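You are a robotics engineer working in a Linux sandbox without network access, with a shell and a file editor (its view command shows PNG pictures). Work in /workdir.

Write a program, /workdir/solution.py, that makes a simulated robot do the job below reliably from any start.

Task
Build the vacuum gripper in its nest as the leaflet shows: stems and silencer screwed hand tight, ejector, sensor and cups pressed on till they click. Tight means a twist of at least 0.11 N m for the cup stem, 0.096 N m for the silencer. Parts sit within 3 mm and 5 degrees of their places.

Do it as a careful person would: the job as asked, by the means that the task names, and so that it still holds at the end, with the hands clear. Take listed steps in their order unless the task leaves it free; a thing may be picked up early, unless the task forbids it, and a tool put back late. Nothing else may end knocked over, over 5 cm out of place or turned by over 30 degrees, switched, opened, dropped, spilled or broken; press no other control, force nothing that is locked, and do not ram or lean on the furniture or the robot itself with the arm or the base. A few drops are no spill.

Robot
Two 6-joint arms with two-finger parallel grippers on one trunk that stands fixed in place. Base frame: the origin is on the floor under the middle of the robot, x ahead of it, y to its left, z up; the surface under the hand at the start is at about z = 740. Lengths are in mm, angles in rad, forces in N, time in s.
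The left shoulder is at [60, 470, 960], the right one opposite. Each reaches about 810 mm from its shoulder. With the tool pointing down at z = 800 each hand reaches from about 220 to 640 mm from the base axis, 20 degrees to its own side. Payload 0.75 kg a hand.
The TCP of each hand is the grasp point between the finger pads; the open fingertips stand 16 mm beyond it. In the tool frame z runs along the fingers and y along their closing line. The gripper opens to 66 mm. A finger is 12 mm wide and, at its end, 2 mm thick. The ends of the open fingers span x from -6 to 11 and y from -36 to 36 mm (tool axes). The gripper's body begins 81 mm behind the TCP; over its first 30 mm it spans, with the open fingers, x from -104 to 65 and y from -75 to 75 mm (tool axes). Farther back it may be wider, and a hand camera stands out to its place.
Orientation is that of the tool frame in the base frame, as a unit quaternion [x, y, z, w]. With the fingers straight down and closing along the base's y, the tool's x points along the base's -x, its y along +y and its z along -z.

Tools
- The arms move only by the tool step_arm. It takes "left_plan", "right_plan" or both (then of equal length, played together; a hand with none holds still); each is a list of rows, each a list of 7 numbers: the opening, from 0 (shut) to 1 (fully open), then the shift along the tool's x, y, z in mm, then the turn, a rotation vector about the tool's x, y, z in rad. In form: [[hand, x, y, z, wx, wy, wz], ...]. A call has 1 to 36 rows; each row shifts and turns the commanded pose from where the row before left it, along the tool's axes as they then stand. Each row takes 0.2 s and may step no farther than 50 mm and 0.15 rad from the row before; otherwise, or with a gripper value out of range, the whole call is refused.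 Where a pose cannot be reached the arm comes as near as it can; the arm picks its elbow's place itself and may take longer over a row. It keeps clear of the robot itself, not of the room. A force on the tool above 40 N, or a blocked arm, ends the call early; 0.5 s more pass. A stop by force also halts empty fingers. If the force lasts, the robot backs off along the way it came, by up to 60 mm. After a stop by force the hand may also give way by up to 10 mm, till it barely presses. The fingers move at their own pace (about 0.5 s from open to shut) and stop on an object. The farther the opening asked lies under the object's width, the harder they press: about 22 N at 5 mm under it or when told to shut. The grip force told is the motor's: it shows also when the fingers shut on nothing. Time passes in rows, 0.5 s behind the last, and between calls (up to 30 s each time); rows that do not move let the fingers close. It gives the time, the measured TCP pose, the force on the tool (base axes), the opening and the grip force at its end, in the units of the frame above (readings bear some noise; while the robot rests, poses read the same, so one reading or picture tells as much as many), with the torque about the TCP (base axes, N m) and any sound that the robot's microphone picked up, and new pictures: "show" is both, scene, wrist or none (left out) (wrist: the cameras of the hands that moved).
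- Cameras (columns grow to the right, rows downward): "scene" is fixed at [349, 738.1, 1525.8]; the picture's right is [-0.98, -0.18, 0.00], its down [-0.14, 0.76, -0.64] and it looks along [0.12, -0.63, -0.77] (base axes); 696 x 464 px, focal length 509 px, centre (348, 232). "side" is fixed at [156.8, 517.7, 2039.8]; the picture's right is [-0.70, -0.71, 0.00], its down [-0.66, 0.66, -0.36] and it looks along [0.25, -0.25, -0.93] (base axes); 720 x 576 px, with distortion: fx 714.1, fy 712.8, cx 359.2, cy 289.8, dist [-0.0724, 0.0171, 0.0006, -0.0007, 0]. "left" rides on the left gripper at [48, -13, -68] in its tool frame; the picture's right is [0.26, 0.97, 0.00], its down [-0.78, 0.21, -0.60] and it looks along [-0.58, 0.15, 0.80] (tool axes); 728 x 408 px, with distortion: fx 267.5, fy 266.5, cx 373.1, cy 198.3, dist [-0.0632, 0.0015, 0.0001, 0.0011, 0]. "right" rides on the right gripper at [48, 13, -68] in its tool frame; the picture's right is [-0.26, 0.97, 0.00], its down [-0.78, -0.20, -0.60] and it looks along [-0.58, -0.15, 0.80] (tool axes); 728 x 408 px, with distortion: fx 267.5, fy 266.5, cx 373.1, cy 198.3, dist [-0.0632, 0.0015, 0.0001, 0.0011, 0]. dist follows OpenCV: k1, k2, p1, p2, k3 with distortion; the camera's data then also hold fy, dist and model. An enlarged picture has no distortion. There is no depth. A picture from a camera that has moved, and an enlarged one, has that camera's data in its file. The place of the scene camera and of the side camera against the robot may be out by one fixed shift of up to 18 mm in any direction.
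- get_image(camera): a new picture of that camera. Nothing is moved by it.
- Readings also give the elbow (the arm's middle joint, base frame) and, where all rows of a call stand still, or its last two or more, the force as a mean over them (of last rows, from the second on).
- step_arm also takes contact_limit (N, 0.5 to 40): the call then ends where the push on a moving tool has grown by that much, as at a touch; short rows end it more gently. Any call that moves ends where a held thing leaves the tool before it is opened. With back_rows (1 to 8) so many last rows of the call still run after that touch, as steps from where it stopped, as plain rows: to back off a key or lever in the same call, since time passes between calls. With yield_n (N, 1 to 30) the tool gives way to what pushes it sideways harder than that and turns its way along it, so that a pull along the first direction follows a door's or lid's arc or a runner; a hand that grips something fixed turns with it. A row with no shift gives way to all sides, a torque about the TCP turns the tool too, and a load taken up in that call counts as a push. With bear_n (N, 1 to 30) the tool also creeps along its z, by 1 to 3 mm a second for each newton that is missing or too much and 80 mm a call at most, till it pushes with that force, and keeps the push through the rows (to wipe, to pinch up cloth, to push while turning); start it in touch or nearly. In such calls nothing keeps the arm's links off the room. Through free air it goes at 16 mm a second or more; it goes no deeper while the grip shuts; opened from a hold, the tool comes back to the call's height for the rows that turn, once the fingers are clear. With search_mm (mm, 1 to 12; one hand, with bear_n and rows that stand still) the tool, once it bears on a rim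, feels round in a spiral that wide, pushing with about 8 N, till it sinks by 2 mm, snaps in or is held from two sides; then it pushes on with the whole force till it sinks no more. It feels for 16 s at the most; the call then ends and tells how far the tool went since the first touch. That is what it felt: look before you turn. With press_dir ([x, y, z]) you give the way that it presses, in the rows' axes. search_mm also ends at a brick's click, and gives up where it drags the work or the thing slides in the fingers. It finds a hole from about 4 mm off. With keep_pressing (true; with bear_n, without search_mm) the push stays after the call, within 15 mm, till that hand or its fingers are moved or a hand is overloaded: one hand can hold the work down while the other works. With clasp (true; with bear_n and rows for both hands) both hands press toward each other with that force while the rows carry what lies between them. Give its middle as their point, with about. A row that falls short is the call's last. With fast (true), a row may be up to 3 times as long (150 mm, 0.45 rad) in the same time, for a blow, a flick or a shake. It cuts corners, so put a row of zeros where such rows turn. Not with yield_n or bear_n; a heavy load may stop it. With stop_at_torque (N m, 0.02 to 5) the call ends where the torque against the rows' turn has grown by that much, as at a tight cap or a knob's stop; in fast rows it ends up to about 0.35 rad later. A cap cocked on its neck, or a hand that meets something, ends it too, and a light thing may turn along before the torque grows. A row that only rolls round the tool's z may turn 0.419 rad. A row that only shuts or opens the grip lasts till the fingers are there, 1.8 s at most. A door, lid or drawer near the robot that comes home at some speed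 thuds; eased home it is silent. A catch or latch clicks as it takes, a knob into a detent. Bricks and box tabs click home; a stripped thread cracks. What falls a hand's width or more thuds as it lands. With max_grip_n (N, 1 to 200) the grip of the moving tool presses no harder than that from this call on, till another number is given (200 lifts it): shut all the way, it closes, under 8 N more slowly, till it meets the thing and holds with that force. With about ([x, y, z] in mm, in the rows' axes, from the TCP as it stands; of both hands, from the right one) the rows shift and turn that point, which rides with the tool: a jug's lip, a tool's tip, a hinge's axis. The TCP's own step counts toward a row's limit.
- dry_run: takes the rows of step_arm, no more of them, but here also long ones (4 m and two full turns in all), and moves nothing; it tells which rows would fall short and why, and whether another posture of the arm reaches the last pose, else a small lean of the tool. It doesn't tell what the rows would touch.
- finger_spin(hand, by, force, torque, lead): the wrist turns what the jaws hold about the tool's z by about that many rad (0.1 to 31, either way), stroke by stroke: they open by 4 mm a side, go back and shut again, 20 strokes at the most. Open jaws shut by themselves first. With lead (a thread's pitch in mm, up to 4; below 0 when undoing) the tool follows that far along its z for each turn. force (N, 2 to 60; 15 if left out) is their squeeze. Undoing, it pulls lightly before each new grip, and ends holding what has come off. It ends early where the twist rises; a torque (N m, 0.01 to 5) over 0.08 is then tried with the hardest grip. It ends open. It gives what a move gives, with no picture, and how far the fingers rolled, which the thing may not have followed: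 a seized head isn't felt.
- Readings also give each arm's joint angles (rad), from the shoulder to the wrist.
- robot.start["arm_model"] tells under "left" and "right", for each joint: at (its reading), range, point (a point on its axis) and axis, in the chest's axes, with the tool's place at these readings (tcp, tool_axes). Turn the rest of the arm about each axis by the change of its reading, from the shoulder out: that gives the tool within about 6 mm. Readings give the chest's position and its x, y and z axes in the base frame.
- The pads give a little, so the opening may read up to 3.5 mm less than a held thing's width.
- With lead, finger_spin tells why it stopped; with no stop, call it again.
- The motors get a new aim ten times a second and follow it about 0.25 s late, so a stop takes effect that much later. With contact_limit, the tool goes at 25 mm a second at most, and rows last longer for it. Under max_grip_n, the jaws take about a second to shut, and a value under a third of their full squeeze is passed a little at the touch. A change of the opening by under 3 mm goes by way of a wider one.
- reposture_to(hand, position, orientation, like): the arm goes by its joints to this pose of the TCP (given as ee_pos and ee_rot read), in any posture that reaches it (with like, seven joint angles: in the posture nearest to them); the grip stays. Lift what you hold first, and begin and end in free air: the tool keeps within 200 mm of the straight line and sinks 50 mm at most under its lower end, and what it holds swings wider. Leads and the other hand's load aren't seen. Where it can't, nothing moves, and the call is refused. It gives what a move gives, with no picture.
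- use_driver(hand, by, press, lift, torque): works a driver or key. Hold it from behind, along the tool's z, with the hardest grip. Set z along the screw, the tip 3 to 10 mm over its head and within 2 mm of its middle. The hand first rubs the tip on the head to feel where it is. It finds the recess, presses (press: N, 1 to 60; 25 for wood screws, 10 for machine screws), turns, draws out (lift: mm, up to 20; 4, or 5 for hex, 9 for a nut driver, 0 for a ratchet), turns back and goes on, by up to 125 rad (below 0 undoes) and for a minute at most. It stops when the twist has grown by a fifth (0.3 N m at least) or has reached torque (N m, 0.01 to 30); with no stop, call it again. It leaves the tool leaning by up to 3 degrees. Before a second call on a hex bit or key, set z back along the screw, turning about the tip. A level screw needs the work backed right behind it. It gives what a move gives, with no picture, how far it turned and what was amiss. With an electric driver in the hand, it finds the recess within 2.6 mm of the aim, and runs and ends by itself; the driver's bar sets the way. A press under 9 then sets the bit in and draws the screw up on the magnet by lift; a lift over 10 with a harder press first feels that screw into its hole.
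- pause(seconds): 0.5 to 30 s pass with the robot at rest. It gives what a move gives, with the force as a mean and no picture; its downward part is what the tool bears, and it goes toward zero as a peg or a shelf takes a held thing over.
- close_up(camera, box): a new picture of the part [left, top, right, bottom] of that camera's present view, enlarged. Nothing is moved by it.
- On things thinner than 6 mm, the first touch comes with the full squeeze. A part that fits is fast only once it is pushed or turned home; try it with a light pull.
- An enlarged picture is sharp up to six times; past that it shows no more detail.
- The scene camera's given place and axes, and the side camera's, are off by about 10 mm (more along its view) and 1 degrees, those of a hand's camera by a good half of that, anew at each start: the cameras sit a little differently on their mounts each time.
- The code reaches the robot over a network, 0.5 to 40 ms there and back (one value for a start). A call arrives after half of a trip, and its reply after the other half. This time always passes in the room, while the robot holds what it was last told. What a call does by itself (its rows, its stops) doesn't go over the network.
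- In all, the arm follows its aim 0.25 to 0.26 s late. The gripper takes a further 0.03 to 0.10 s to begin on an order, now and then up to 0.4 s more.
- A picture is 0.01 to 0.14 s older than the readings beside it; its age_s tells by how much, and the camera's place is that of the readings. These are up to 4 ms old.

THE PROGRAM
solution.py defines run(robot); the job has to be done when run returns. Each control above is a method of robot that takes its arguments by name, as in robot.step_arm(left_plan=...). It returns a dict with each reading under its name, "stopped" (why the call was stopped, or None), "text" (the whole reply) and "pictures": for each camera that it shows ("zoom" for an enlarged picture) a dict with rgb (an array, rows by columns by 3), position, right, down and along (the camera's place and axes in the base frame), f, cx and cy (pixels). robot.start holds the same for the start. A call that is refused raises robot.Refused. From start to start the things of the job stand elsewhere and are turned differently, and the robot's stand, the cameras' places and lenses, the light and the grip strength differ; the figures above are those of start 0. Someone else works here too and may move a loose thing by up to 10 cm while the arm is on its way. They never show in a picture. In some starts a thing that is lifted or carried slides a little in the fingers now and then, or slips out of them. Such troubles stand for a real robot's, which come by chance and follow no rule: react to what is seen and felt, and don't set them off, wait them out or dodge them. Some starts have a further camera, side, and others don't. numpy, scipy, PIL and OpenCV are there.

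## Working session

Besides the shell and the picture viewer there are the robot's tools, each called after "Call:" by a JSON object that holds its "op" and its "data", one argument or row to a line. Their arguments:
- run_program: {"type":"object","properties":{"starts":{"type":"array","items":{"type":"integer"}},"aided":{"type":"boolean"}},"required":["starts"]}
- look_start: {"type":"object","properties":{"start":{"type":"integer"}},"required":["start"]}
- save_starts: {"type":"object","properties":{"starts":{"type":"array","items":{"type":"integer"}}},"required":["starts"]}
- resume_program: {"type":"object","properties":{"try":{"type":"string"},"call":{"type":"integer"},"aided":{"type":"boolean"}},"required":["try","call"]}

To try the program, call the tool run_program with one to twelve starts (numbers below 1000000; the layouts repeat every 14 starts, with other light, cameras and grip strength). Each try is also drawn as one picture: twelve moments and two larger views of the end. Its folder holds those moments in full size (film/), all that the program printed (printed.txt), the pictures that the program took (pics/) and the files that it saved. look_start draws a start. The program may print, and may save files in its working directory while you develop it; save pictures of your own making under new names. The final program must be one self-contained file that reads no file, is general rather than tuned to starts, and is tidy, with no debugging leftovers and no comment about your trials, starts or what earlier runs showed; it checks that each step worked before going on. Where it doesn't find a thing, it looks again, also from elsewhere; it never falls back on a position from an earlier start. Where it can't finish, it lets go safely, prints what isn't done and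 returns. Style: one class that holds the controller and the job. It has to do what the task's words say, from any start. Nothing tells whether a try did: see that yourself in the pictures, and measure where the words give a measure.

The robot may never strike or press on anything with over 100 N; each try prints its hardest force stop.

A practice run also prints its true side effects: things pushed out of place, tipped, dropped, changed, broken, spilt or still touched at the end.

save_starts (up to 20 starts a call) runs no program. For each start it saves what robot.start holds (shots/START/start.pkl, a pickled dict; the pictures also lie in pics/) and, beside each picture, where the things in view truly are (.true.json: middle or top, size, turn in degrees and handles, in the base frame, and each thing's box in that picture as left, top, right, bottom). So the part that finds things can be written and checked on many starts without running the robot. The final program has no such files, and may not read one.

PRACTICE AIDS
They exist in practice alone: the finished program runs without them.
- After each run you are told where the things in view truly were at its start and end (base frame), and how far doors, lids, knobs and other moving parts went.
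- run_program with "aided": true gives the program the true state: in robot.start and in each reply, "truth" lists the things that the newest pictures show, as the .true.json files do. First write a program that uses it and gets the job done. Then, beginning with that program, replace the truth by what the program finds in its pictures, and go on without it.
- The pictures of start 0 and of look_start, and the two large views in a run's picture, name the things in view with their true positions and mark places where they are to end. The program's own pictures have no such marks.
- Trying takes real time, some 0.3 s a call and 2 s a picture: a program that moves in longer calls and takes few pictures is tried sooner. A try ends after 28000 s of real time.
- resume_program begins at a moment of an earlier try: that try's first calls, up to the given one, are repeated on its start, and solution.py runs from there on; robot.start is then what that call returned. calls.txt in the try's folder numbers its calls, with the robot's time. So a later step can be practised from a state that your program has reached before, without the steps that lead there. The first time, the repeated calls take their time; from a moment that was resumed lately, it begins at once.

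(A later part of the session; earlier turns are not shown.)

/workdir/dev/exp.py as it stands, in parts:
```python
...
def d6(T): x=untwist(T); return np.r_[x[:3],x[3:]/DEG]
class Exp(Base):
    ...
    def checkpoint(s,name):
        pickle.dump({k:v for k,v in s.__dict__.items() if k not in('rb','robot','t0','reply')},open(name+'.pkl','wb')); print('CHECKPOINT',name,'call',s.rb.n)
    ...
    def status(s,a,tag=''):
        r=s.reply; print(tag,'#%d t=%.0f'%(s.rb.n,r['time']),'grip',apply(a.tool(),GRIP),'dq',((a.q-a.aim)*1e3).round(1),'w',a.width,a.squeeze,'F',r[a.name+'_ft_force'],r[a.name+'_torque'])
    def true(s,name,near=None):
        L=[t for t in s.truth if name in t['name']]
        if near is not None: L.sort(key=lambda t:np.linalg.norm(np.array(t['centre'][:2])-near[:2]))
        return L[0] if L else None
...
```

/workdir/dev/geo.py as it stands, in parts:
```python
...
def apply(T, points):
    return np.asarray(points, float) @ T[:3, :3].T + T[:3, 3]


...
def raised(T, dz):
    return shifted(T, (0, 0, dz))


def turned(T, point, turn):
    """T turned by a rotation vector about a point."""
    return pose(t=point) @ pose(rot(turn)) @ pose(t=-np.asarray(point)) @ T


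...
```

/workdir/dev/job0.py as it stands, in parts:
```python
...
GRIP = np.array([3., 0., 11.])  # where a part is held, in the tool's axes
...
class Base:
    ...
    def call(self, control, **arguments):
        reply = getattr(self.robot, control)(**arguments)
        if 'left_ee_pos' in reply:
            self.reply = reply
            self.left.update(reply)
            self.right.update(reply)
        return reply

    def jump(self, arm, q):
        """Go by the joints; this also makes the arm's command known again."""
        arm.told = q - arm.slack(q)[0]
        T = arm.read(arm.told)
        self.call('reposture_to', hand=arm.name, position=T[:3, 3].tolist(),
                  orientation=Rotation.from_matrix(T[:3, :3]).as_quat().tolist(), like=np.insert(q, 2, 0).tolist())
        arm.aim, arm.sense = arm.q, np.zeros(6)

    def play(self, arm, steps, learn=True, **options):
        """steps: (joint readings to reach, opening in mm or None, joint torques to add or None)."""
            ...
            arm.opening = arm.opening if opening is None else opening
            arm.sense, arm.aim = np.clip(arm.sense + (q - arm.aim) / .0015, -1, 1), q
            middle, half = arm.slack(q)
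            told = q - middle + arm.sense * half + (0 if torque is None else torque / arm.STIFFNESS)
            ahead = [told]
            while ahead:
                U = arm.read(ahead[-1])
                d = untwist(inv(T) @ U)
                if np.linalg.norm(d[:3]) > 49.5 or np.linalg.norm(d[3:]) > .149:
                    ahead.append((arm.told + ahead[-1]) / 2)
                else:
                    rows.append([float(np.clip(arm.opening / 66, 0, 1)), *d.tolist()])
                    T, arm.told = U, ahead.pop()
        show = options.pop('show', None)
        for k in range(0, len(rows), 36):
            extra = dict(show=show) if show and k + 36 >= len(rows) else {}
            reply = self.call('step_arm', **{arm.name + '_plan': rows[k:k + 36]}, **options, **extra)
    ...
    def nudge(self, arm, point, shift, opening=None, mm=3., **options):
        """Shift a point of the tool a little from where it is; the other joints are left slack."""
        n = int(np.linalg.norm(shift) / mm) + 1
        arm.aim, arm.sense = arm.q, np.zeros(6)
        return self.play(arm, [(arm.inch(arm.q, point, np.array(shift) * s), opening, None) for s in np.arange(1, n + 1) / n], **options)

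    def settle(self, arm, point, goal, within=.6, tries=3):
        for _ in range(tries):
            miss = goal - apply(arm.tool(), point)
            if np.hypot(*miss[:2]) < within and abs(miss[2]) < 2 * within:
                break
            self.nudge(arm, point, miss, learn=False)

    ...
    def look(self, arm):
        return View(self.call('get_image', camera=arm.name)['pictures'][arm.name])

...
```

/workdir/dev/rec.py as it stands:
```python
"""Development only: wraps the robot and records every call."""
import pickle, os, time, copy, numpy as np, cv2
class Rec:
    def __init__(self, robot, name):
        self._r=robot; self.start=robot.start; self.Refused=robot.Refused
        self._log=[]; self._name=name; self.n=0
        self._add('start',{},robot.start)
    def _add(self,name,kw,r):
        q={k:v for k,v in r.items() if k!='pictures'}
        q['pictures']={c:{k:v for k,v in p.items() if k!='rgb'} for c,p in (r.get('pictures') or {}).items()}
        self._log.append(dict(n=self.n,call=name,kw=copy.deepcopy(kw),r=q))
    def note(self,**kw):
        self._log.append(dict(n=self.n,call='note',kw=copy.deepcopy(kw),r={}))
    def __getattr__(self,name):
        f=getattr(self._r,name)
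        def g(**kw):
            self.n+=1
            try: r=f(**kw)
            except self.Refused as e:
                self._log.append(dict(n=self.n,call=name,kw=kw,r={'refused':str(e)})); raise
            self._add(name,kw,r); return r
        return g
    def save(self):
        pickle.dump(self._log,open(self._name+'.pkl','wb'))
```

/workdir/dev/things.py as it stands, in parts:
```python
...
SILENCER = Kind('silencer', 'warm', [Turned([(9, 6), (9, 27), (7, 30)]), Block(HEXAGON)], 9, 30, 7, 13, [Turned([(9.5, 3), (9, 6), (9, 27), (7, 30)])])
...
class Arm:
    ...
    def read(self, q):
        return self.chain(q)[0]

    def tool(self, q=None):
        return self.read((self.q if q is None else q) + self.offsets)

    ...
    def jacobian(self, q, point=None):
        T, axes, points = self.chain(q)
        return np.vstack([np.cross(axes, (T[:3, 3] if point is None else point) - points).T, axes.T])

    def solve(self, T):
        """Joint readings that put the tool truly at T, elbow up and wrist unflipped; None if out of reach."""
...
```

Call:
{"op": "run_program", "data": {
  "starts": [0],
  "aided": true
}}

```text
start 0: the program ran to its end; ended at 36 s after 35 calls; force stops 0; side effects: vg silencer is still touched; picture: runs/013_start0/film.png
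truly, at the start (base frame, mm): silencer middle [539.0, 382.0, 770.0], turned -95.0 degrees; ejector cartridge middle [544.0, 436.0, 764.0], turned -95.0 degrees; vacuum sensor middle [535.0, 329.0, 766.0], turned -95.0 degrees; cup stem middle [414.0, 479.0, 771.0], turned -101.0 degrees; cup stem middle [404.0, 432.0, 771.0], turned -101.0 degrees; cup stem middle [395.0, 385.0, 771.0], turned -101.0 degrees; cup stem middle [385.0, 337.0, 771.0], turned -101.0 degrees; suction cup middle [479.0, -10.0, 773.0], turned -76.0 degrees; suction cup middle [495.0, -74.0, 773.0], turned -76.0 degrees; suction cup middle [510.0, -138.0, 773.0], turned -76.0 degrees; suction cup middle [526.0, -202.0, 773.0], turned -76.0 degrees; cup holder middle [502.0, -106.0, 752.0], turned -76.0 degrees; gripper frame middle [524.0, 150.0, 771.0], turned -90.0 degrees; stem holder middle [399.0, 408.0, 749.0], turned -101.0 degrees; fittings holder middle [539.0, 382.0, 749.0], turned -95.0 degrees
truly, at the end (base frame, mm): silencer middle [524.0, 150.0, 810.0], turned -136.0 degrees; ejector cartridge middle [544.0, 436.0, 764.0], turned -95.0 degrees; vacuum sensor middle [535.0, 329.0, 766.0], turned -95.0 degrees; cup stem middle [414.0, 479.0, 771.0], turned -101.0 degrees; cup stem middle [404.0, 432.0, 771.0], turned -101.0 degrees; cup stem middle [395.0, 385.0, 771.0], turned -101.0 degrees; cup stem middle [385.0, 337.0, 771.0], turned -101.0 degrees; suction cup middle [479.0, -10.0, 773.0], turned -76.0 degrees; suction cup middle [495.0, -74.0, 773.0], turned -76.0 degrees; suction cup middle [510.0, -138.0, 773.0], turned -76.0 degrees; suction cup middle [526.0, -202.0, 773.0], turned -76.0 degrees; gripper frame middle [524.0, 150.0, 771.0], turned -90.0 degrees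; fittings holder middle [539.0, 383.0, 749.0], turned -95.0 degrees; leaflet middle [768.0, 229.0, 873.0], turned -108.0 degrees; cup holder middle [502.0, -106.0, 752.0], turned -76.0 degrees; stem holder middle [399.0, 408.0, 749.0], turned -101.0 degrees
6.09]
down #11 t=19 grip [532.09 377.66 780.51] dq [-0.7  1.   0.4  3.9 -1.4  3.8] w 32.0 0.0 F [0.1, 0.0, 3.0] [0.09, 0.16, 0.0]
settled #13 t=21 grip [532.23 377.49 773.3 ] dq [ 0.1 -0.4  0.1  3.  -0.2 -0. ] w 32.0 0.1 F [0.4, 0.7, -1.1] [0.02, -0.21, -0.04]
  want [532.24 378.06 773.12]
shut #14 t=22 grip [531.61 377.6  773.13] dq [ 0.2 -0.3  0.5  2.6  1.9  0.1] w 16.6 22.2 F [6.2, -1.3, 0.8] [0.01, 0.23, 0.03]
lift #15 t=24 grip [531.24 377.48 790.8 ] dq [-0.3  0.7 -0.1  1.9  1.2  0. ] w 16.6 21.8 F [5.3, -0.6, -4.9] [-0.06, -0.19, 0.02]
 in hand 0.76 3.55 [ 0.87 -0.38  0.83  0.04 -0.08  0.54]
CHECKPOINT picked call 17
 frame 0.95 [ 0.43 -0.49  1.39] tip [-3.62 -2.51  9.22] [ 0.04 -0.07] ([520.0, 147.0, 821.0], -131.0, 0, [802.0, 840.0])
hover #22 t=31 grip [515.1  143.64 819.82] dq [-0.  -1.  -0.5  1.4 -3.1  0. ] w 16.6 22.4 F [10.0, -7.1, -3.2] [0.05, 0.15, 0.01]
 frame 0.92 [0.21 0.11 0.27] tip [ 0.46 -0.94  3.43] [-0.82 -0.45] ([524.0, 148.0, 815.0], -131.0, 1, [797.0, 834.0])
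hover #24 t=32 grip [514.8  144.81 819.53] dq [ 0.2 -1.3  2.  -2.2 -1.4  1.8] w 16.6 21.6 F [-5.0, 3.2, -0.5] [-0.12, -0.18, -0.03]
 frame 0.98 [-0.92  0.62 -0.02] tip [ 1.05 -0.28  3.16] [-0.99 -0.74] ([524.0, 150.0, 815.0], -131.0, 1, [796.0, 834.0])
CHECKPOINT aligned call 25
down #26 t=33 grip [514.9  144.42 816.15] dq [ 0.3  0.6  0.2  0.4 -2.   0.2] w 16.6 21.9 F [-2.5, 1.6, 2.5] [0.14, 0.15, -0.03]
 frame 0.95 [ 0.59 -0.71 -0.17] tip [ 0.56  0.03 -0.06] [-0.76 -0.86] ([525.0, 149.0, 812.0], -131.0, 1, [793.0, 831.0])
down #28 t=34 grip [515.88 143.87 815.19] dq [ 0.1 -3.3  0.6  0.3 -5.   0.2] w 16.5 22.0 F [0.6, 0.8, 2.4] [0.11, 0.14, -0.01]
 frame 0.93 [ 0.58 -0.25  0.19] tip [ 1.05 -0.32 -1.2 ] [-0.96 -0.58] ([525.0, 149.0, 811.0], -135.0, 2, [792.0, 830.0])
down #30 t=35 grip [515.67 144.18 813.88] dq [-0.5 -7.9  3.7  1.3 -4.1 -0.1] w 16.5 21.9 F [3.2, -2.2, 8.7] [0.09, 0.37, 0.03]
 frame 0.92 [ 0.08 -0.12 -0.16] tip [ 0.73  0.1  -2.35] [-0.93 -0.56] ([524.0, 150.0, 810.0], -136.0, 0, [791.0, 828.0])
down #32 t=35 grip [515.78 144.17 813.79] dq [ -0.5 -13.1   3.7   1.1  -0.7   1.9] w 16.5 22.4 F [0.0, -1.7, 12.4] [0.13, 0.38, 0.05]
 frame 0.92 [ 0.11  0.   -0.08] tip [ 0.75  0.09 -2.36] [-0.96 -0.54] ([524.0, 150.0, 810.0], -136.0, 0, [791.0, 828.0])
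 in hand 0.77 3.06 [-0.76 -0.27  0.13 -0.92  0.27 -4.95]
 frame 0.94 [-0.01  0.03  0.  ] tip [-0.1   0.29 -2.25] [-0.15 -0.07] ([524.0, 150.0, 810.0], -136.0, 0, [791.0, 828.0])
CHECKPOINT down call 35
61.35501718521118
```

```bash
cd /workdir; cat runs/013*/printed.txt | sed 's/  */ /g' | sed -n '13,36p'
```

```text
CHECKPOINT cal call 7
above #8 t=16 grip [532.38 378.19 817.39] dq [-3.9 -0.2 0.7 1.3 0.3 0.7] w 49.9 0.1 F [0.7, -0.5, 3.4] [0.07, 0.13, 0.0]
 see 0.76 3.03 [-0.14 1.5 0.62 0.19 -0.01 -6.09]
down #11 t=19 grip [532.09 377.66 780.51] dq [-0.7 1. 0.4 3.9 -1.4 3.8] w 32.0 0.0 F [0.1, 0.0, 3.0] [0.09, 0.16, 0.0]
settled #13 t=21 grip [532.23 377.49 773.3 ] dq [ 0.1 -0.4 0.1 3. -0.2 -0. ] w 32.0 0.1 F [0.4, 0.7, -1.1] [0.02, -0.21, -0.04]
 want [532.24 378.06 773.12]
shut #14 t=22 grip [531.61 377.6 773.13] dq [ 0.2 -0.3 0.5 2.6 1.9 0.1] w 16.6 22.2 F [6.2, -1.3, 0.8] [0.01, 0.23, 0.03]
lift #15 t=24 grip [531.24 377.48 790.8 ] dq [-0.3 0.7 -0.1 1.9 1.2 0. ] w 16.6 21.8 F [5.3, -0.6, -4.9] [-0.06, -0.19, 0.02]
 in hand 0.76 3.55 [ 0.87 -0.38 0.83 0.04 -0.08 0.54]
CHECKPOINT picked call 17
 frame 0.95 [ 0.43 -0.49 1.39] tip [-3.62 -2.51 9.22] [ 0.04 -0.07] ([520.0, 147.0, 821.0], -131.0, 0, [802.0, 840.0])
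hover #22 t=31 grip [515.1 143.64 819.82] dq [-0. -1. -0.5 1.4 -3.1 0. ] w 16.6 22.4 F [10.0, -7.1, -3.2] [0.05, 0.15, 0.01]
 frame 0.92 [0.21 0.11 0.27] tip [ 0.46 -0.94 3.43] [-0.82 -0.45] ([524.0, 148.0, 815.0], -131.0, 1, [797.0, 834.0])
hover #24 t=32 grip [514.8 144.81 819.53] dq [ 0.2 -1.3 2. -2.2 -1.4 1.8] w 16.6 21.6 F [-5.0, 3.2, -0.5] [-0.12, -0.18, -0.03]
 frame 0.98 [-0.92 0.62 -0.02] tip [ 1.05 -0.28 3.16] [-0.99 -0.74] ([524.0, 150.0, 815.0], -131.0, 1, [796.0, 834.0])
CHECKPOINT aligned call 25
down #26 t=33 grip [514.9 144.42 816.15] dq [ 0.3 0.6 0.2 0.4 -2. 0.2] w 16.6 21.9 F [-2.5, 1.6, 2.5] [0.14, 0.15, -0.03]
 frame 0.95 [ 0.59 -0.71 -0.17] tip [ 0.56 0.03 -0.06] [-0.76 -0.86] ([525.0, 149.0, 812.0], -131.0, 1, [793.0, 831.0])
down #28 t=34 grip [515.88 143.87 815.19] dq [ 0.1 -3.3 0.6 0.3 -5. 0.2] w 16.5 22.0 F [0.6, 0.8, 2.4] [0.11, 0.14, -0.01]
 frame 0.93 [ 0.58 -0.25 0.19] tip [ 1.05 -0.32 -1.2 ] [-0.96 -0.58] ([525.0, 149.0, 811.0], -135.0, 2, [792.0, 830.0])
down #30 t=35 grip [515.67 144.18 813.88] dq [-0.5 -7.9 3.7 1.3 -4.1 -0.1] w 16.5 21.9 F [3.2, -2.2, 8.7] [0.09, 0.37, 0.03]
 frame 0.92 [ 0.08 -0.12 -0.16] tip [ 0.73 0.1 -2.35] [-0.93 -0.56] ([524.0, 150.0, 810.0], -136.0, 0, [791.0, 828.0])
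down #32 t=35 grip [515.78 144.17 813.79] dq [ -0.5 -13.1 3.7 1.1 -0.7 1.9] w 16.5 22.4 F [0.0, -1.7, 12.4] [0.13, 0.38, 0.05]
 frame 0.92 [ 0.11 0. -0.08] tip [ 0.75 0.09 -2.36] [-0.96 -0.54] ([524.0, 150.0, 810.0], -136.0, 0, [791.0, 828.0])
```

```bash
cd /workdir; cat > solution.py <<'EOF'
import sys; sys.path.insert(0,'/workdir/dev')
from exp import *
def run(robot):
  e=Exp(robot,'/workdir/runs/013_start0/down.pkl'); a=e.left; H=e.H; kind=SILENCER
  try:
    P=a.tool()@H; axis=P[:3,3].copy(); T0=a.tool(); q0=a.q.copy(); print('q',q0,'H',d6(H)); z=0.
    def at(ang,dz): return a.solve(raised(turned(T0,axis,-UP*ang),dz))
    def unwrap(q,ang): q=q.copy(); g=q0[5]+ang*sg; q[5]+=2*np.pi*np.round((g-q[5])/(2*np.pi)); return q
    sg=np.sign(at(.1,0)[5]-q0[5]); print('sign',sg)
    def arc(a0,a1,z0,z1,opening,force,step=.14):
        n=int(abs(a1-a0)/step)+1; S=[]
        for s in np.arange(1,n+1)/n:
            ang=a0+(a1-a0)*s; q=unwrap(at(ang,z0+(z1-z0)*s),ang); S.append((q,opening,a.jacobian(q+a.offsets,axis)[2]*-force/1000))
        return S
    def tell(tag):
        e.look(a); t=e.true('silencer'); e.status(a,tag); print('     ',t and (t['centre'],t['yaw'],t['tilt'],t['foot_top_z']),'told-q',((a.told-a.q)*1e3).round(1))
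    ang=0
    for k in range(9):
        for j in range(3):
            e.play(a,arc(ang,ang+.7,z,z-.11,0,3),learn=False); ang+=.7; z-=.11; tell('turn %d'%k)
        if k==0: e.checkpoint('started')
        z=a.tool()[2,3]-T0[2,3]
        e.play(a,[(a.aim,27,None)]*2+arc(ang,-1.,z,z,27,0)+[(arc(ang,-1.,z,z,27,0)[-1][0],0,None)]*2,learn=False); ang=-1.
        e.play(a,arc(ang,ang+1.,z,z-.16,0,3),learn=False); ang=0; z-=.16; tell('pre')
  finally: e.rb.save(); print(time.time()-e.t0)
EOF
```

```text
(no output)
```

Call:
{"op": "resume_program", "data": {
  "try": "013_start0",
  "call": 35,
  "aided": true
}}

```text
start 0: the program ran to its end; ended at 157 s after 81 calls; force stops 0; side effects: none; picture: runs/014_start0/film.png
truly, at the start (base frame, mm): silencer middle [539.0, 382.0, 770.0], turned -95.0 degrees; ejector cartridge middle [544.0, 436.0, 764.0], turned -95.0 degrees; vacuum sensor middle [535.0, 329.0, 766.0], turned -95.0 degrees; cup stem middle [414.0, 479.0, 771.0], turned -101.0 degrees; cup stem middle [404.0, 432.0, 771.0], turned -101.0 degrees; cup stem middle [395.0, 385.0, 771.0], turned -101.0 degrees; cup stem middle [385.0, 337.0, 771.0], turned -101.0 degrees; suction cup middle [479.0, -10.0, 773.0], turned -76.0 degrees; suction cup middle [495.0, -74.0, 773.0], turned -76.0 degrees; suction cup middle [510.0, -138.0, 773.0], turned -76.0 degrees; suction cup middle [526.0, -202.0, 773.0], turned -76.0 degrees; cup holder middle [502.0, -106.0, 752.0], turned -76.0 degrees; gripper frame middle [524.0, 150.0, 771.0], turned -90.0 degrees; stem holder middle [399.0, 408.0, 749.0], turned -101.0 degrees; fittings holder middle [539.0, 382.0, 749.0], turned -95.0 degrees
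truly, at the end (base frame, mm): silencer middle [524.0, 150.0, 806.0], turned -79.0 degrees; ejector cartridge middle [544.0, 436.0, 764.0], turned -95.0 degrees; vacuum sensor middle [535.0, 329.0, 766.0], turned -95.0 degrees; cup stem middle [414.0, 479.0, 771.0], turned -101.0 degrees; cup stem middle [404.0, 432.0, 771.0], turned -101.0 degrees; cup stem middle [395.0, 385.0, 771.0], turned -101.0 degrees; cup stem middle [385.0, 337.0, 771.0], turned -101.0 degrees; suction cup middle [479.0, -10.0, 773.0], turned -76.0 degrees; suction cup middle [495.0, -74.0, 773.0], turned -76.0 degrees; suction cup middle [510.0, -138.0, 773.0], turned -76.0 degrees; suction cup middle [526.0, -202.0, 773.0], turned -76.0 degrees; gripper frame middle [524.0, 150.0, 771.0], turned -90.0 degrees; leaflet middle [768.0, 229.0, 873.0], turned -108.0 degrees; fittings holder middle [539.0, 383.0, 749.0], turned -95.0 degrees; cup holder middle [502.0, -106.0, 752.0], turned -76.0 degrees; stem holder middle [399.0, 408.0, 749.0], turned -101.0 degrees
] w 16.3 21.9 F [5.7, -4.3, -2.7] [0.02, -0.21, 0.01]
      ([524.0, 150.0, 806.0], 140.0, 0, [788.0, 825.0]) told-q [  3.7 -26.3   1.7   1.9 -12.6  -7. ]
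turn 6 #60 t=121 grip [515.27 145.2  825.73] dq [-2.3 -8.9  3.4  3.1  6.3  3.1] w 16.3 22.2 F [4.7, -2.5, -3.3] [-0.14, -0.27, -0.01]
      ([524.0, 150.0, 806.0], 100.0, 0, [788.0, 825.0]) told-q [  1.1 -26.3   2.2   1.2 -11.4  -8.1]
pre #63 t=130 grip [513.75 145.42 830.58] dq [-0.4 -9.4  0.9  1.4 17.   7.7] w 16.3 21.5 F [4.3, -2.0, -1.4] [0.14, -0.1, 0.04]
      ([524.0, 149.0, 806.0], 43.0, 0, [788.0, 825.0]) told-q [  3.9 -26.1   4.6  -1.9 -24.1 -12.6]
turn 7 #65 t=131 grip [515.02 146.26 830.38] dq [ -3.6 -10.    2.2   3.3  12.9   3.9] w 16.3 21.8 F [12.0, -6.8, 1.3] [0.23, 0.14, 0.02]
      ([524.0, 149.0, 806.0], 2.0, 0, [787.0, 824.0]) told-q [  7.1 -25.4   3.3   1.9 -19.8  -8.8]
turn 7 #67 t=133 grip [516.27 146.23 830.17] dq [-4.9 -8.4 -0.7  3.3 10.5  3.8] w 16.3 22.2 F [5.9, -3.1, -3.0] [-0.03, -0.25, 0.0]
      ([524.0, 149.0, 806.0], -38.0, 0, [787.0, 824.0]) told-q [  6.3 -26.9   6.2   1.6 -17.3  -8.8]
turn 7 #69 t=134 grip [515.44 145.65 830.43] dq [ -4.  -11.4   3.9   5.4   7.7   0.9] w 16.3 22.0 F [3.2, -0.9, -3.2] [-0.12, -0.27, 0.01]
      ([523.0, 150.0, 806.0], -78.0, 1, [787.0, 825.0]) told-q [  2.8 -23.8   1.7  -1.2 -12.8  -5.8]
pre #72 t=143 grip [512.65 144.53 832.92] dq [ 1.7 -6.1  2.7  2.5 14.3  4.2] w 0.0 15.2 F [3.4, -2.1, -2.9] [-0.11, -0.18, 0.03]
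      ([524.0, 150.0, 806.0], -78.0, 0, [787.0, 824.0]) told-q [  1.8 -29.4   2.8  -2.9 -21.4  -9.1]
turn 8 #74 t=145 grip [511.86 143.86 832.76] dq [ 1.3 -7.3  5.1  8.3 12.8  1.3] w 0.0 14.9 F [6.5, -4.9, -2.5] [-0.02, -0.19, 0.01]
      ([524.0, 150.0, 806.0], -78.0, 0, [787.0, 824.0]) told-q [  2.2 -28.1   0.5  -3.2 -19.8  -6.2]
turn 8 #76 t=146 grip [511.26 142.89 832.96] dq [ 3.1 -6.   1.4  8.9 16.3  2.3] w 0.0 14.8 F [8.2, -5.7, -1.9] [0.13, 0.0, -0.02]
      ([524.0, 150.0, 806.0], -79.0, 0, [787.0, 824.0]) told-q [ -1.8 -29.3   4.2  -4.  -23.1  -7.2]
turn 8 #78 t=148 grip [511.66 142.88 833.29] dq [ 1.4 -6.8  1.4 12.4 15.1 -4.4] w 0.0 15.2 F [6.6, -4.7, -1.7] [-0.08, -0.13, 0.03]
      ([524.0, 150.0, 806.0], -79.0, 0, [787.0, 824.0]) told-q [ -2.6 -28.4   4.2  -8.2 -20.2  -0.6]
pre #81 t=157 grip [511.22 144.63 834.19] dq [ 1.8 -2.3  1.1  6.  19.8  1.9] w 0.0 17.4 F [8.2, -4.4, -2.9] [0.03, 0.1, 0.04]
      ([524.0, 150.0, 806.0], -79.0, 0, [787.0, 824.0]) told-q [  1.7 -33.1   4.5  -6.4 -26.9  -6.8]
188.67594146728516
```

```bash
cd /workdir; cat runs/014*/printed.txt | sed 's/  */ /g' | head -62
```

```text
q [ 0.62 0.91 0.92 -0.04 1.27 0.08] H [ 2.93 -0.08 23.22 17.09 -179.05 -0.83]
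sign -1.0
turn 0 #2 t=38 grip [515.47 144.08 813.86] dq [-0.3 -0.7 -0.3 1.6 2.6 1.5] w 16.5 22.0 F [10.9, -6.6, 1.3] [0.28, 0.15, 0.01]
 ([524.0, 150.0, 809.0], -176.0, 0, [791.0, 828.0]) told-q [ 3.8 -34.7 5.8 3.5 -9.6 -6.4]
turn 0 #4 t=40 grip [515.13 144.1 813.74] dq [ 0.6 -4. 6.3 -0.1 -3.1 5.6] w 16.5 21.9 F [11.0, -7.1, 0.9] [0.31, 0.2, 0.02]
 ([524.0, 150.0, 809.0], 144.0, 0, [791.0, 828.0]) told-q [ 0.7 -31.3 -0.7 4.9 -3.7 -10.5]
turn 0 #6 t=41 grip [515.3 144.09 813.4 ] dq [ 1.6 -2.3 3.9 -3.2 -1.8 7.8] w 16.5 22.4 F [7.6, -4.5, 0.0] [-0.08, -0.17, 0.08]
 ([524.0, 150.0, 809.0], 104.0, 0, [791.0, 828.0]) told-q [ -2.8 -32.8 1.7 7.5 -3.2 -12.7]
CHECKPOINT started call 6
pre #9 t=50 grip [515.45 144.29 813.52] dq [-0.3 -0.9 0.7 0.9 2.3 -1.1] w 16.3 22.9 F [10.4, -8.3, 0.5] [0.11, 0.15, 0.09]
 ([524.0, 150.0, 809.0], 41.0, 0, [791.0, 828.0]) told-q [ 3.8 -34.5 4.8 -1.4 -9.4 -3.8]
turn 1 #11 t=51 grip [515.44 144.26 813.38] dq [-1. 1.7 -4.2 2.8 7.1 -1.8] w 16.3 22.2 F [11.0, -8.6, 0.7] [0.26, 0.13, -0.02]
 ([524.0, 150.0, 809.0], 1.0, 0, [790.0, 827.0]) told-q [ 4.5 -37.1 9.8 2.3 -14.1 -3.1]
turn 1 #13 t=53 grip [515.29 144.54 813.17] dq [-1.4 -1.2 1.6 3.1 2.1 5.1] w 16.3 21.4 F [10.3, -7.1, -0.5] [0.2, 0.17, 0.04]
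 ([524.0, 150.0, 809.0], -38.0, 0, [790.0, 827.0]) told-q [ 2.7 -34.1 3.9 1.8 -8.9 -10. ]
turn 1 #15 t=54 grip [515.26 144.47 813.12] dq [ 0.6 -0.8 0.6 -2. 2.9 6. ] w 16.3 22.4 F [10.4, -7.4, -1.1] [-0.02, -0.12, 0.02]
 ([524.0, 150.0, 809.0], -78.0, 0, [790.0, 827.0]) told-q [ -1.8 -34.4 5. 6.2 -7.9 -11. ]
pre #18 t=63 grip [514.71 145.03 814.54] dq [ 0.6 -3.3 0.8 -2.3 8.7 5.5] w 16.3 22.2 F [7.4, -4.5, -1.6] [0.15, 0.02, 0.06]
 ([524.0, 150.0, 809.0], -138.0, 0, [790.0, 827.0]) told-q [ 2.9 -32.2 4.6 1.8 -15.8 -10.4]
turn 2 #20 t=64 grip [515.23 145.27 814.7 ] dq [-2.1 -1.1 -4.4 2.5 12.8 -0.6] w 16.3 21.7 F [10.6, -7.9, -0.4] [0.23, 0.12, 0.03]
 ([524.0, 150.0, 808.0], -178.0, 0, [790.0, 827.0]) told-q [ 5.6 -34.3 9.9 2.7 -19.8 -4.4]
turn 2 #22 t=66 grip [515.65 145.25 814.19] dq [-2.6 -1.6 -2.2 2.7 8.2 1. ] w 16.3 22.2 F [12.0, -8.6, 0.0] [0.27, 0.19, 0.03]
 ([524.0, 150.0, 808.0], 142.0, 0, [790.0, 827.0]) told-q [ 4. -33.7 7.7 2.2 -15. -6. ]
turn 2 #24 t=67 grip [515.48 144.77 814.09] dq [-0. -5.4 5.1 -1.9 -0.4 8.7] w 16.3 22.2 F [10.0, -6.4, -3.3] [0.17, 0.0, 0.01]
 ([524.0, 150.0, 808.0], 102.0, 0, [790.0, 827.0]) told-q [ -1.1 -29.8 0.4 6.2 -4.7 -13.7]
pre #27 t=76 grip [514.99 144.5 816.51] dq [ 0.4 -4.7 0.1 -0.6 8.1 6.6] w 16.3 22.3 F [4.9, -2.7, -1.6] [-0.07, -0.06, 0.02]
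 ([524.0, 149.0, 808.0], 41.0, 0, [790.0, 827.0]) told-q [ 3.1 -30.8 5.4 0.1 -15.2 -11.5]
turn 3 #29 t=78 grip [514.99 144.7 816.42] dq [ -1.3 -10.1 10.4 3.3 -1.9 2.8] w 16.3 22.8 F [0.1, 1.3, -3.5] [-0.04, -0.25, 0.0]
 ([524.0, 149.0, 808.0], 1.0, 0, [789.0, 826.0]) told-q [ 4.8 -25.3 -4.9 1.9 -5. -7.8]
turn 3 #31 t=79 grip [515.07 144.76 816.37] dq [-1.3 -7.5 5. 2.6 3.1 3.9] w 16.3 21.7 F [5.5, -2.7, -0.6] [0.04, -0.17, -0.01]
 ([524.0, 150.0, 808.0], -39.0, 0, [789.0, 826.0]) told-q [ 2.6 -27.8 0.5 2.3 -9.9 -8.8]
turn 3 #33 t=81 grip [515.17 144.65 816.31] dq [-0.3 -8.1 6.2 0.2 1.1 1.6] w 16.3 21.6 F [9.8, -5.6, -1.0] [0.22, -0.03, 0.03]
 ([524.0, 150.0, 808.0], -79.0, 0, [789.0, 826.0]) told-q [ -0.9 -27. -0.6 4.1 -6.1 -6.5]
pre #36 t=90 grip [514.34 145.18 820.02] dq [-0.3 -9.4 4.9 0.7 9.2 0.4] w 16.3 22.1 F [3.9, -1.3, -0.6] [-0.05, -0.1, 0.0]
 ([524.0, 149.0, 808.0], -138.0, 0, [789.0, 826.0]) told-q [ 3.8 -26. 0.6 -1.1 -16.3 -5.3]
turn 4 #38 t=91 grip [515.12 145.35 819.86] dq [ -2.2 -11.1 8.1 2.8 3.1 2.9] w 16.3 22.1 F [12.6, -8.4, 0.8] [0.24, 0.28, 0.06]
 ([524.0, 149.0, 807.0], -178.0, 0, [789.0, 826.0]) told-q [ 5.7 -24.3 -2.6 2.3 -10. -7.8]
turn 4 #40 t=93 grip [516. 145.26 819.73] dq [-2.3 -9.2 4.6 0.8 2.7 3.6] w 16.3 21.8 F [7.0, -5.3, -2.6] [0.12, -0.15, -0.02]
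 ([524.0, 149.0, 807.0], 142.0, 0, [789.0, 826.0]) told-q [ 3.7 -26. 1. 4.1 -9.5 -8.6]
turn 4 #42 t=94 grip [515.56 144.95 819.5 ] dq [ -2.2 -10.1 6.7 3.1 1. 0.4] w 16.3 22.1 F [5.2, -4.4, -4.1] [-0.1, -0.2, 0.05]
 ([524.0, 150.0, 807.0], 102.0, 0, [789.0, 826.0]) told-q [ 1. -25. -1.1 1.2 -6.1 -5.4]
pre #45 t=103 grip [513.92 145.41 822.77] dq [-0.5 -6.4 0.6 1.3 15.1 2.2] w 16.3 22.4 F [6.3, -3.2, -3.6] [0.06, -0.14, 0.03]
 ([524.0, 150.0, 807.0], 42.0, 0, [789.0, 826.0]) told-q [ 4. -29. 4.9 -1.8 -22.2 -7.1]
turn 5 #47 t=105 grip [515.04 145.97 822.62] dq [-2.8 -5.5 -1.1 2.2 13.7 5.6] w 16.3 22.2 F [9.5, -5.4, -1.2] [0.07, 0.0, 0.03]
 ([524.0, 150.0, 807.0], 2.0, 0, [788.0, 825.0]) told-q [ 6.3 -29.9 6.6 3. -20.7 -10.5]
turn 5 #49 t=106 grip [515.84 145.76 822.66] dq [-2.9 -6. -0.8 0.9 9.7 6.8] w 16.3 22.5 F [13.2, -7.5, -0.4] [0.34, 0.19, 0.02]
 ([524.0, 150.0, 807.0], -38.0, 0, [788.0, 825.0]) told-q [ 4.3 -29.3 6.3 4. -16.5 -11.8]
turn 5 #51 t=108 grip [516.02 145.21 822.3 ] dq [-2.6 -7.3 2.6 1.7 3.5 8.6] w 16.3 22.1 F [14.3, -9.8, -0.2] [0.18, 0.22, 0.06]
 ([524.0, 150.0, 807.0], -78.0, 0, [788.0, 825.0]) told-q [ 1.4 -27.8 2.9 2.6 -8.5 -13.5]
pre #54 t=116 grip [514.53 144.97 826.14] dq [-0.8 -8.8 3.3 2.3 9.4 3.9] w 16.3 21.5 F [9.5, -7.3, -1.8] [0.07, 0.05, 0.02]
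 ([524.0, 150.0, 807.0], -140.0, 0, [788.0, 825.0]) told-q [ 4.3 -26.6 2.2 -2.7 -16.5 -8.9]
turn 6 #56 t=118 grip [514.85 145.57 825.88] dq [-1.8 -7.1 0.4 1.5 12.3 10.1] w 16.3 22.0 F [8.3, -5.6, -0.8] [-0.02, -0.21, 0.07]
 ([524.0, 150.0, 806.0], -179.0, 0, [788.0, 825.0]) told-q [ 5.3 -28.3 5.1 3.6 -19.3 -15.1]
turn 6 #58 t=120 grip [515.34 145.24 825.77] dq [-2.4 -9. 3.9 2.9 5.8 2. ] w 16.3 21.9 F [5.7, -4.3, -2.7] [0.02, -0.21, 0.01]
 ([524.0, 150.0, 806.0], 140.0, 0, [788.0, 825.0]) told-q [ 3.7 -26.3 1.7 1.9 -12.6 -7. ]
turn 6 #60 t=121 grip [515.27 145.2 825.73] dq [-2.3 -8.9 3.4 3.1 6.3 3.1] w 16.3 22.2 F [4.7, -2.5, -3.3] [-0.14, -0.27, -0.01]
 ([524.0, 150.0, 806.0], 100.0, 0, [788.0, 825.0]) told-q [ 1.1 -26.3 2.2 1.2 -11.4 -8.1]
pre #63 t=130 grip [513.75 145.42 830.58] dq [-0.4 -9.4 0.9 1.4 17. 7.7] w 16.3 21.5 F [4.3, -2.0, -1.4] [0.14, -0.1, 0.04]
 ([524.0, 149.0, 806.0], 43.0, 0, [788.0, 825.0]) told-q [ 3.9 -26.1 4.6 -1.9 -24.1 -12.6]
turn 7 #65 t=131 grip [515.02 146.26 830.38] dq [ -3.6 -10. 2.2 3.3 12.9 3.9] w 16.3 21.8 F [12.0, -6.8, 1.3] [0.23, 0.14, 0.02]
 ([524.0, 149.0, 806.0], 2.0, 0, [787.0, 824.0]) told-q [ 7.1 -25.4 3.3 1.9 -19.8 -8.8]
turn 7 #67 t=133 grip [516.27 146.23 830.17] dq [-4.9 -8.4 -0.7 3.3 10.5 3.8] w 16.3 22.2 F [5.9, -3.1, -3.0] [-0.03, -0.25, 0.0]
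```

```bash
cd /workdir; python3 - <<'EOF'
s=open('dev/job0.py').read()
s=s.replace("        T = arm.read(arm.told)\n        for q, opening","        T, stride = arm.read(arm.told), 3 if options.get('fast') else 1\n        for q, opening")
s=s.replace("> 49.5 or np.linalg.norm(d[3:]) > .149:","> 49.5 * stride or np.linalg.norm(d[3:]) > .149 * stride:")
open('dev/job0.py','w').write(s)
EOF
cat > solution.py <<'EOF'
import sys; sys.path.insert(0,'/workdir/dev')
from exp import *
def run(robot):
  e=Exp(robot,'/workdir/runs/013_start0/down.pkl'); a=e.left; H=e.H; kind=SILENCER
  try:
    P=a.tool()@H; axis=P[:3,3].copy(); T0=a.tool(); q0=a.q.copy()
    def at(ang,dz):
        q=a.solve(raised(turned(T0,axis,-UP*ang),dz)); q[5]+=2*np.pi*np.round((q0[5]-ang-q[5])/(2*np.pi)); return q
    def arc(a0,a1,z0,z1,opening,force,step=.42):
        n=int(abs(a1-a0)/step)+1; S=[]
        for s in np.arange(1,n+1)/n:
            q=at(a0+(a1-a0)*s,z0+(z1-z0)*s); S.append((q,opening,a.jacobian(q+a.offsets,axis)[2]*-force/1000))
        return S
    def tell(tag,look=True):
        if look: e.look(a)
        t=e.true('silencer') if look else None; r=e.reply
        print(tag,'#%d t=%.0f'%(e.rb.n,r['time']),'z %.1f'%(a.tool()[2,3]-T0[2,3]),'dq',((a.q-a.aim)*1e3).round(0),'lag6 %.1f'%((a.q-a.told)[5]*1e3),'w',a.width,a.squeeze,'F',r['left_ft_force'],r['left_torque'][2],t and (t['centre'],t['yaw'],t['tilt'],t['foot_top_z']))
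    def back(ang,to,z):
        e.play(a,[(a.aim,28,None)]*2+arc(ang,to,z+1,z+1,28,0),fast=True,learn=False); tell('back',False)
        e.settle(a,GRIP,apply(a.tool(at(to,z)),GRIP),.8); e.play(a,[(a.aim,0,None)],learn=False); tell('shut',False)
    z=0; total=0; ang=0
    for k in range(5):
        end=2.7 if k<4 else -1.
        if k: back(ang,-2.4,z); ang=-2.4
        dz=(end-ang)/2/np.pi; e.play(a,arc(ang,end,z,z-dz,0,3),fast=True,learn=False); total+=end-ang; z-=dz; ang=end; tell('turn %.1f'%total)
    back(ang,-2.4,z); ang=-2.4; e.checkpoint('near')
    for k in range(16):
        d=.3; e.play(a,arc(ang,ang+d,z,z,0,3,.1),learn=False); ang+=d; total+=d; tell('slow %.1f'%total)
    for k in range(3): e.call('pause',seconds=1.); tell('pause',False)
    e.play(a,[(a.aim,30,None)]*2); e.nudge(a,GRIP,UP*40,mm=10); tell('up'); e.checkpoint('tight')
  finally: e.rb.save(); print(time.time()-e.t0)
EOF
```

```text
(no output)
```

Call:
{"op": "resume_program", "data": {
  "try": "013_start0",
  "call": 35,
  "aided": true
}}

```text
start 0: the program ran to its end; ended at 103 s after 65 calls; force stops 0; side effects: none; picture: runs/015_start0/film.png
truly, at the start (base frame, mm): silencer middle [539.0, 382.0, 770.0], turned -95.0 degrees; ejector cartridge middle [544.0, 436.0, 764.0], turned -95.0 degrees; vacuum sensor middle [535.0, 329.0, 766.0], turned -95.0 degrees; cup stem middle [414.0, 479.0, 771.0], turned -101.0 degrees; cup stem middle [404.0, 432.0, 771.0], turned -101.0 degrees; cup stem middle [395.0, 385.0, 771.0], turned -101.0 degrees; cup stem middle [385.0, 337.0, 771.0], turned -101.0 degrees; suction cup middle [479.0, -10.0, 773.0], turned -76.0 degrees; suction cup middle [495.0, -74.0, 773.0], turned -76.0 degrees; suction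 cup middle [510.0, -138.0, 773.0], turned -76.0 degrees; suction cup middle [526.0, -202.0, 773.0], turned -76.0 degrees; cup holder middle [502.0, -106.0, 752.0], turned -76.0 degrees; gripper frame middle [524.0, 150.0, 771.0], turned -90.0 degrees; stem holder middle [399.0, 408.0, 749.0], turned -101.0 degrees; fittings holder middle [539.0, 382.0, 749.0], turned -95.0 degrees
truly, at the end (base frame, mm): silencer middle [524.0, 150.0, 806.0], turned -72.0 degrees; ejector cartridge middle [544.0, 436.0, 764.0], turned -95.0 degrees; vacuum sensor middle [535.0, 329.0, 766.0], turned -95.0 degrees; cup stem middle [414.0, 479.0, 771.0], turned -101.0 degrees; cup stem middle [404.0, 432.0, 771.0], turned -101.0 degrees; cup stem middle [395.0, 385.0, 771.0], turned -101.0 degrees; cup stem middle [385.0, 337.0, 771.0], turned -101.0 degrees; suction cup middle [479.0, -10.0, 773.0], turned -76.0 degrees; suction cup middle [495.0, -74.0, 773.0], turned -76.0 degrees; suction cup middle [510.0, -138.0, 773.0], turned -76.0 degrees; suction cup middle [526.0, -202.0, 773.0], turned -76.0 degrees; gripper frame middle [524.0, 150.0, 771.0], turned -90.0 degrees; fittings holder middle [539.0, 383.0, 749.0], turned -95.0 degrees; leaflet middle [768.0, 229.0, 873.0], turned -108.0 degrees; cup holder middle [502.0, -106.0, 752.0], turned -76.0 degrees; stem holder middle [399.0, 408.0, 749.0], turned -101.0 degrees
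81 z -4.5 dq [ 2.  0.  4. -2. -1.  1.] lag6 5.9 w 16.6 22.5 F [1.1, -1.2, 7.4] 0.03 ([524.0, 150.0, 806.0], 131.0, 0, [788.0, 825.0])
slow 20.9 #37 t=82 z -4.6 dq [ 1.  1.  4. -1.  0.  5.] lag6 10.4 w 16.6 22.5 F [-1.3, 1.0, 6.0] 0.03 ([524.0, 150.0, 806.0], 114.0, 0, [788.0, 825.0])
slow 21.2 #39 t=83 z -4.3 dq [ 1. -0.  4. -0. -0.  3.] lag6 8.1 w 16.6 22.0 F [0.6, 0.5, 6.6] 0.05 ([524.0, 150.0, 806.0], 96.0, 0, [788.0, 825.0])
slow 21.5 #41 t=84 z -4.7 dq [ 0. -4. 13. -0. -9.  2.] lag6 7.0 w 16.6 22.1 F [11.9, -7.1, 2.5] 0.02 ([524.0, 150.0, 806.0], 79.0, 0, [788.0, 825.0])
slow 21.8 #43 t=86 z -4.6 dq [-0. -4. 12.  0. -8. -2.] lag6 3.3 w 16.6 21.8 F [11.0, -8.3, -2.5] -0.01 ([524.0, 150.0, 806.0], 62.0, 0, [788.0, 825.0])
slow 22.1 #45 t=87 z -4.7 dq [-1. -3. 12. -1. -7.  3.] lag6 7.9 w 16.6 22.1 F [13.2, -8.1, -0.9] 0.06 ([524.0, 150.0, 806.0], 45.0, 0, [788.0, 825.0])
slow 22.4 #47 t=88 z -4.5 dq [ -1.  -7.  19.  -0. -15.   2.] lag6 6.6 w 16.6 22.0 F [14.1, -8.6, -1.6] 0.02 ([524.0, 150.0, 806.0], 28.0, 0, [788.0, 825.0])
slow 22.7 #49 t=90 z -4.7 dq [ -1.  -5.  16.  -0. -11.  -0.] lag6 4.5 w 16.6 22.2 F [11.9, -7.9, -1.0] -0.01 ([524.0, 150.0, 806.0], 11.0, 0, [787.0, 825.0])
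slow 23.0 #51 t=91 z -4.0 dq [-1. -6. 15. -1. -4.  1.] lag6 6.1 w 16.5 22.4 F [-5.7, 4.6, -6.7] 0.01 ([523.0, 150.0, 806.0], -5.0, 1, [788.0, 825.0])
slow 23.3 #53 t=92 z -4.4 dq [ -1.  -7.  19.  -2. -13.   4.] lag6 8.7 w 16.5 22.2 F [5.0, -3.7, -5.0] -0.01 ([523.0, 150.0, 806.0], -21.0, 0, [787.0, 825.0])
slow 23.6 #55 t=94 z -4.4 dq [ -2.  -4.  13.   1. -11.   2.] lag6 6.7 w 16.5 22.0 F [6.4, -3.6, -4.8] -0.01 ([524.0, 150.0, 806.0], -38.0, 0, [787.0, 824.0])
slow 23.9 #57 t=95 z -4.9 dq [ -1.  -4.  14.  -1. -13.   3.] lag6 7.8 w 16.5 22.5 F [13.4, -9.0, -3.4] 0.03 ([524.0, 150.0, 806.0], -55.0, 0, [787.0, 824.0])
slow 24.2 #59 t=96 z -4.1 dq [ -2.  -5.  13.   3. -10.  -1.] lag6 4.3 w 16.5 22.1 F [12.1, -8.7, -4.5] 0.02 ([523.0, 150.0, 806.0], -72.0, 1, [787.0, 825.0])
pause #60 t=97 z -4.0 dq [ -2.  -6.  14.   3. -10.  -4.] lag6 1.0 w 16.5 21.6 F [13.4, -9.0, -5.3] -0.02 None
pause #61 t=99 z -3.9 dq [ -2.  -6.  15.   3. -10.  -4.] lag6 1.1 w 16.5 22.0 F [12.7, -8.8, -4.3] 0.02 None
pause #62 t=100 z -3.9 dq [ -2.  -7.  15.   3. -10.  -4.] lag6 0.9 w 16.5 22.4 F [12.8, -7.9, -5.9] -0.03 None
up #65 t=103 z 36.7 dq [ 0. -2.  5. -0.  3. -1.] lag6 0.6 w 30.6 0.0 F [4.1, -2.8, -3.7] 0.0 ([524.0, 150.0, 806.0], -72.0, 0, [787.0, 824.0])
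CHECKPOINT tight call 65
115.36606502532959
```

```bash
cd /workdir; cat runs/015*/printed.txt | sed 's/  */ /g' | head -30
```

```text
turn 2.7 #2 t=38 z 0.0 dq [-0. -4. 6. -0. 2. 8.] lag6 13.1 w 16.3 22.2 F [-7.0, 4.9, -3.6] -0.02 ([524.0, 150.0, 809.0], 70.0, 0, [791.0, 828.0])
back #3 t=42 z 0.1 dq [ 2. -2. 5. 1. -4. 3.] lag6 1.8 w 28.5 0.0 F [11.6, -8.9, -1.8] 0.01 None
shut #5 t=44 z -1.1 dq [ 2. -1. 4. -2. -7. 1.] lag6 3.3 w 16.6 22.5 F [4.1, -3.8, 4.7] 0.04 None
turn 7.8 #7 t=47 z -1.7 dq [ 0. -2. 6. -2. -4. 4.] lag6 8.9 w 16.6 22.2 F [0.4, 0.0, -2.3] 0.02 ([523.0, 150.0, 809.0], 138.0, 0, [790.0, 827.0])
back #8 t=50 z -0.7 dq [ 3. 0. 1. 2. -2. -5.] lag6 -6.0 w 27.7 0.1 F [14.0, -7.9, -3.0] -0.01 None
shut #10 t=52 z -1.6 dq [-0. -2. 6. 1. -3. -2.] lag6 -0.5 w 16.6 21.8 F [-1.1, 0.5, 1.9] 0.06 None
turn 12.9 #12 t=55 z -2.8 dq [-0. -2. 7. -2. -6. 5.] lag6 9.9 w 16.6 21.8 F [3.1, -0.8, -1.4] -0.02 ([524.0, 150.0, 808.0], -152.0, 0, [789.0, 826.0])
back #13 t=59 z -1.0 dq [ 3. -1. 2. 0. -1. -6.] lag6 -7.8 w 27.5 0.2 F [10.5, -7.1, -2.9] 0.0 None
shut #15 t=60 z -2.8 dq [ 0. 0. 2. -1. -4. -1.] lag6 1.3 w 16.3 22.0 F [-10.0, 6.4, 1.6] 0.01 None
turn 18.0 #17 t=64 z -3.5 dq [ 0. -3. 8. -2. -4. 7.] lag6 11.7 w 16.3 21.8 F [-4.5, 5.2, -5.2] -0.02 ([523.0, 150.0, 807.0], -83.0, 0, [788.0, 826.0])
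back #18 t=67 z -1.5 dq [ 4. -2. 2. 0. -1. -1.] lag6 -2.6 w 28.5 0.1 F [8.2, -6.3, -3.9] -0.03 None
shut #22 t=70 z -3.3 dq [ 0. -1. 3. 0. -1. -0.] lag6 1.7 w 16.6 21.9 F [5.0, -3.8, 0.6] -0.03 None
turn 19.4 #24 t=72 z -3.7 dq [ 1. 1. 0. -2. 4. 0.] lag6 5.0 w 16.6 21.6 F [-6.2, 4.2, 4.1] 0.0 ([524.0, 150.0, 807.0], -163.0, 0, [788.0, 825.0])
back #25 t=73 z -2.3 dq [ 2. -3. 6. 0. -2. -8.] lag6 -9.3 w 27.7 0.0 F [12.7, -9.2, -1.9] 0.02 None
shut #27 t=75 z -4.5 dq [ 1. -2. 8. -1. -11. -6.] lag6 -4.4 w 16.6 22.3 F [-0.8, 0.2, 4.1] -0.05 None
CHECKPOINT near call 27
slow 19.7 #29 t=77 z -4.5 dq [ 2. 1. 3. -2. -4. 5.] lag6 9.8 w 16.6 21.7 F [-3.2, 2.2, 4.1] 0.06 ([524.0, 150.0, 806.0], -178.0, 0, [788.0, 825.0])
slow 20.0 #31 t=78 z -4.5 dq [ 2. 1. 3. -1. -2. 4.] lag6 9.3 w 16.6 22.2 F [-9.9, 6.8, 2.1] 0.1 ([524.0, 150.0, 806.0], 165.0, 0, [788.0, 825.0])
slow 20.3 #33 t=79 z -4.5 dq [ 2. -1. 6. -2. -4. -1.] lag6 4.1 w 16.6 21.8 F [-9.9, 7.2, 2.5] 0.05 ([524.0, 150.0, 806.0], 147.0, 0, [788.0, 825.0])
slow 20.6 #35 t=81 z -4.5 dq [ 2. 0. 4. -2. -1. 1.] lag6 5.9 w 16.6 22.5 F [1.1, -1.2, 7.4] 0.03 ([524.0, 150.0, 806.0], 131.0, 0, [788.0, 825.0])
slow 20.9 #37 t=82 z -4.6 dq [ 1. 1. 4. -1. 0. 5.] lag6 10.4 w 16.6 22.5 F [-1.3, 1.0, 6.0] 0.03 ([524.0, 150.0, 806.0], 114.0, 0, [788.0, 825.0])
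slow 21.2 #39 t=83 z -4.3 dq [ 1. -0. 4. -0. -0. 3.] lag6 8.1 w 16.6 22.0 F [0.6, 0.5, 6.6] 0.05 ([524.0, 150.0, 806.0], 96.0, 0, [788.0, 825.0])
slow 21.5 #41 t=84 z -4.7 dq [ 0. -4. 13. -0. -9. 2.] lag6 7.0 w 16.6 22.1 F [11.9, -7.1, 2.5] 0.02 ([524.0, 150.0, 806.0], 79.0, 0, [788.0, 825.0])
slow 21.8 #43 t=86 z -4.6 dq [-0. -4. 12. 0. -8. -2.] lag6 3.3 w 16.6 21.8 F [11.0, -8.3, -2.5] -0.01 ([524.0, 150.0, 806.0], 62.0, 0, [788.0, 825.0])
slow 22.1 #45 t=87 z -4.7 dq [-1. -3. 12. -1. -7. 3.] lag6 7.9 w 16.6 22.1 F [13.2, -8.1, -0.9] 0.06 ([524.0, 150.0, 806.0], 45.0, 0, [788.0, 825.0])
slow 22.4 #47 t=88 z -4.5 dq [ -1. -7. 19. -0. -15. 2.] lag6 6.6 w 16.6 22.0 F [14.1, -8.6, -1.6] 0.02 ([524.0, 150.0, 806.0], 28.0, 0, [788.0, 825.0])
slow 22.7 #49 t=90 z -4.7 dq [ -1. -5. 16. -0. -11. -0.] lag6 4.5 w 16.6 22.2 F [11.9, -7.9, -1.0] -0.01 ([524.0, 150.0, 806.0], 11.0, 0, [787.0, 825.0])
slow 23.0 #51 t=91 z -4.0 dq [-1. -6. 15. -1. -4. 1.] lag6 6.1 w 16.5 22.4 F [-5.7, 4.6, -6.7] 0.01 ([523.0, 150.0, 806.0], -5.0, 1, [788.0, 825.0])
slow 23.3 #53 t=92 z -4.4 dq [ -1. -7. 19. -2. -13. 4.] lag6 8.7 w 16.5 22.2 F [5.0, -3.7, -5.0] -0.01 ([523.0, 150.0, 806.0], -21.0, 0, [787.0, 825.0])
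slow 23.6 #55 t=94 z -4.4 dq [ -2. -4. 13. 1. -11. 2.] lag6 6.7 w 16.5 22.0 F [6.4, -3.6, -4.8] -0.01 ([524.0, 150.0, 806.0], -38.0, 0, [787.0, 824.0])
```

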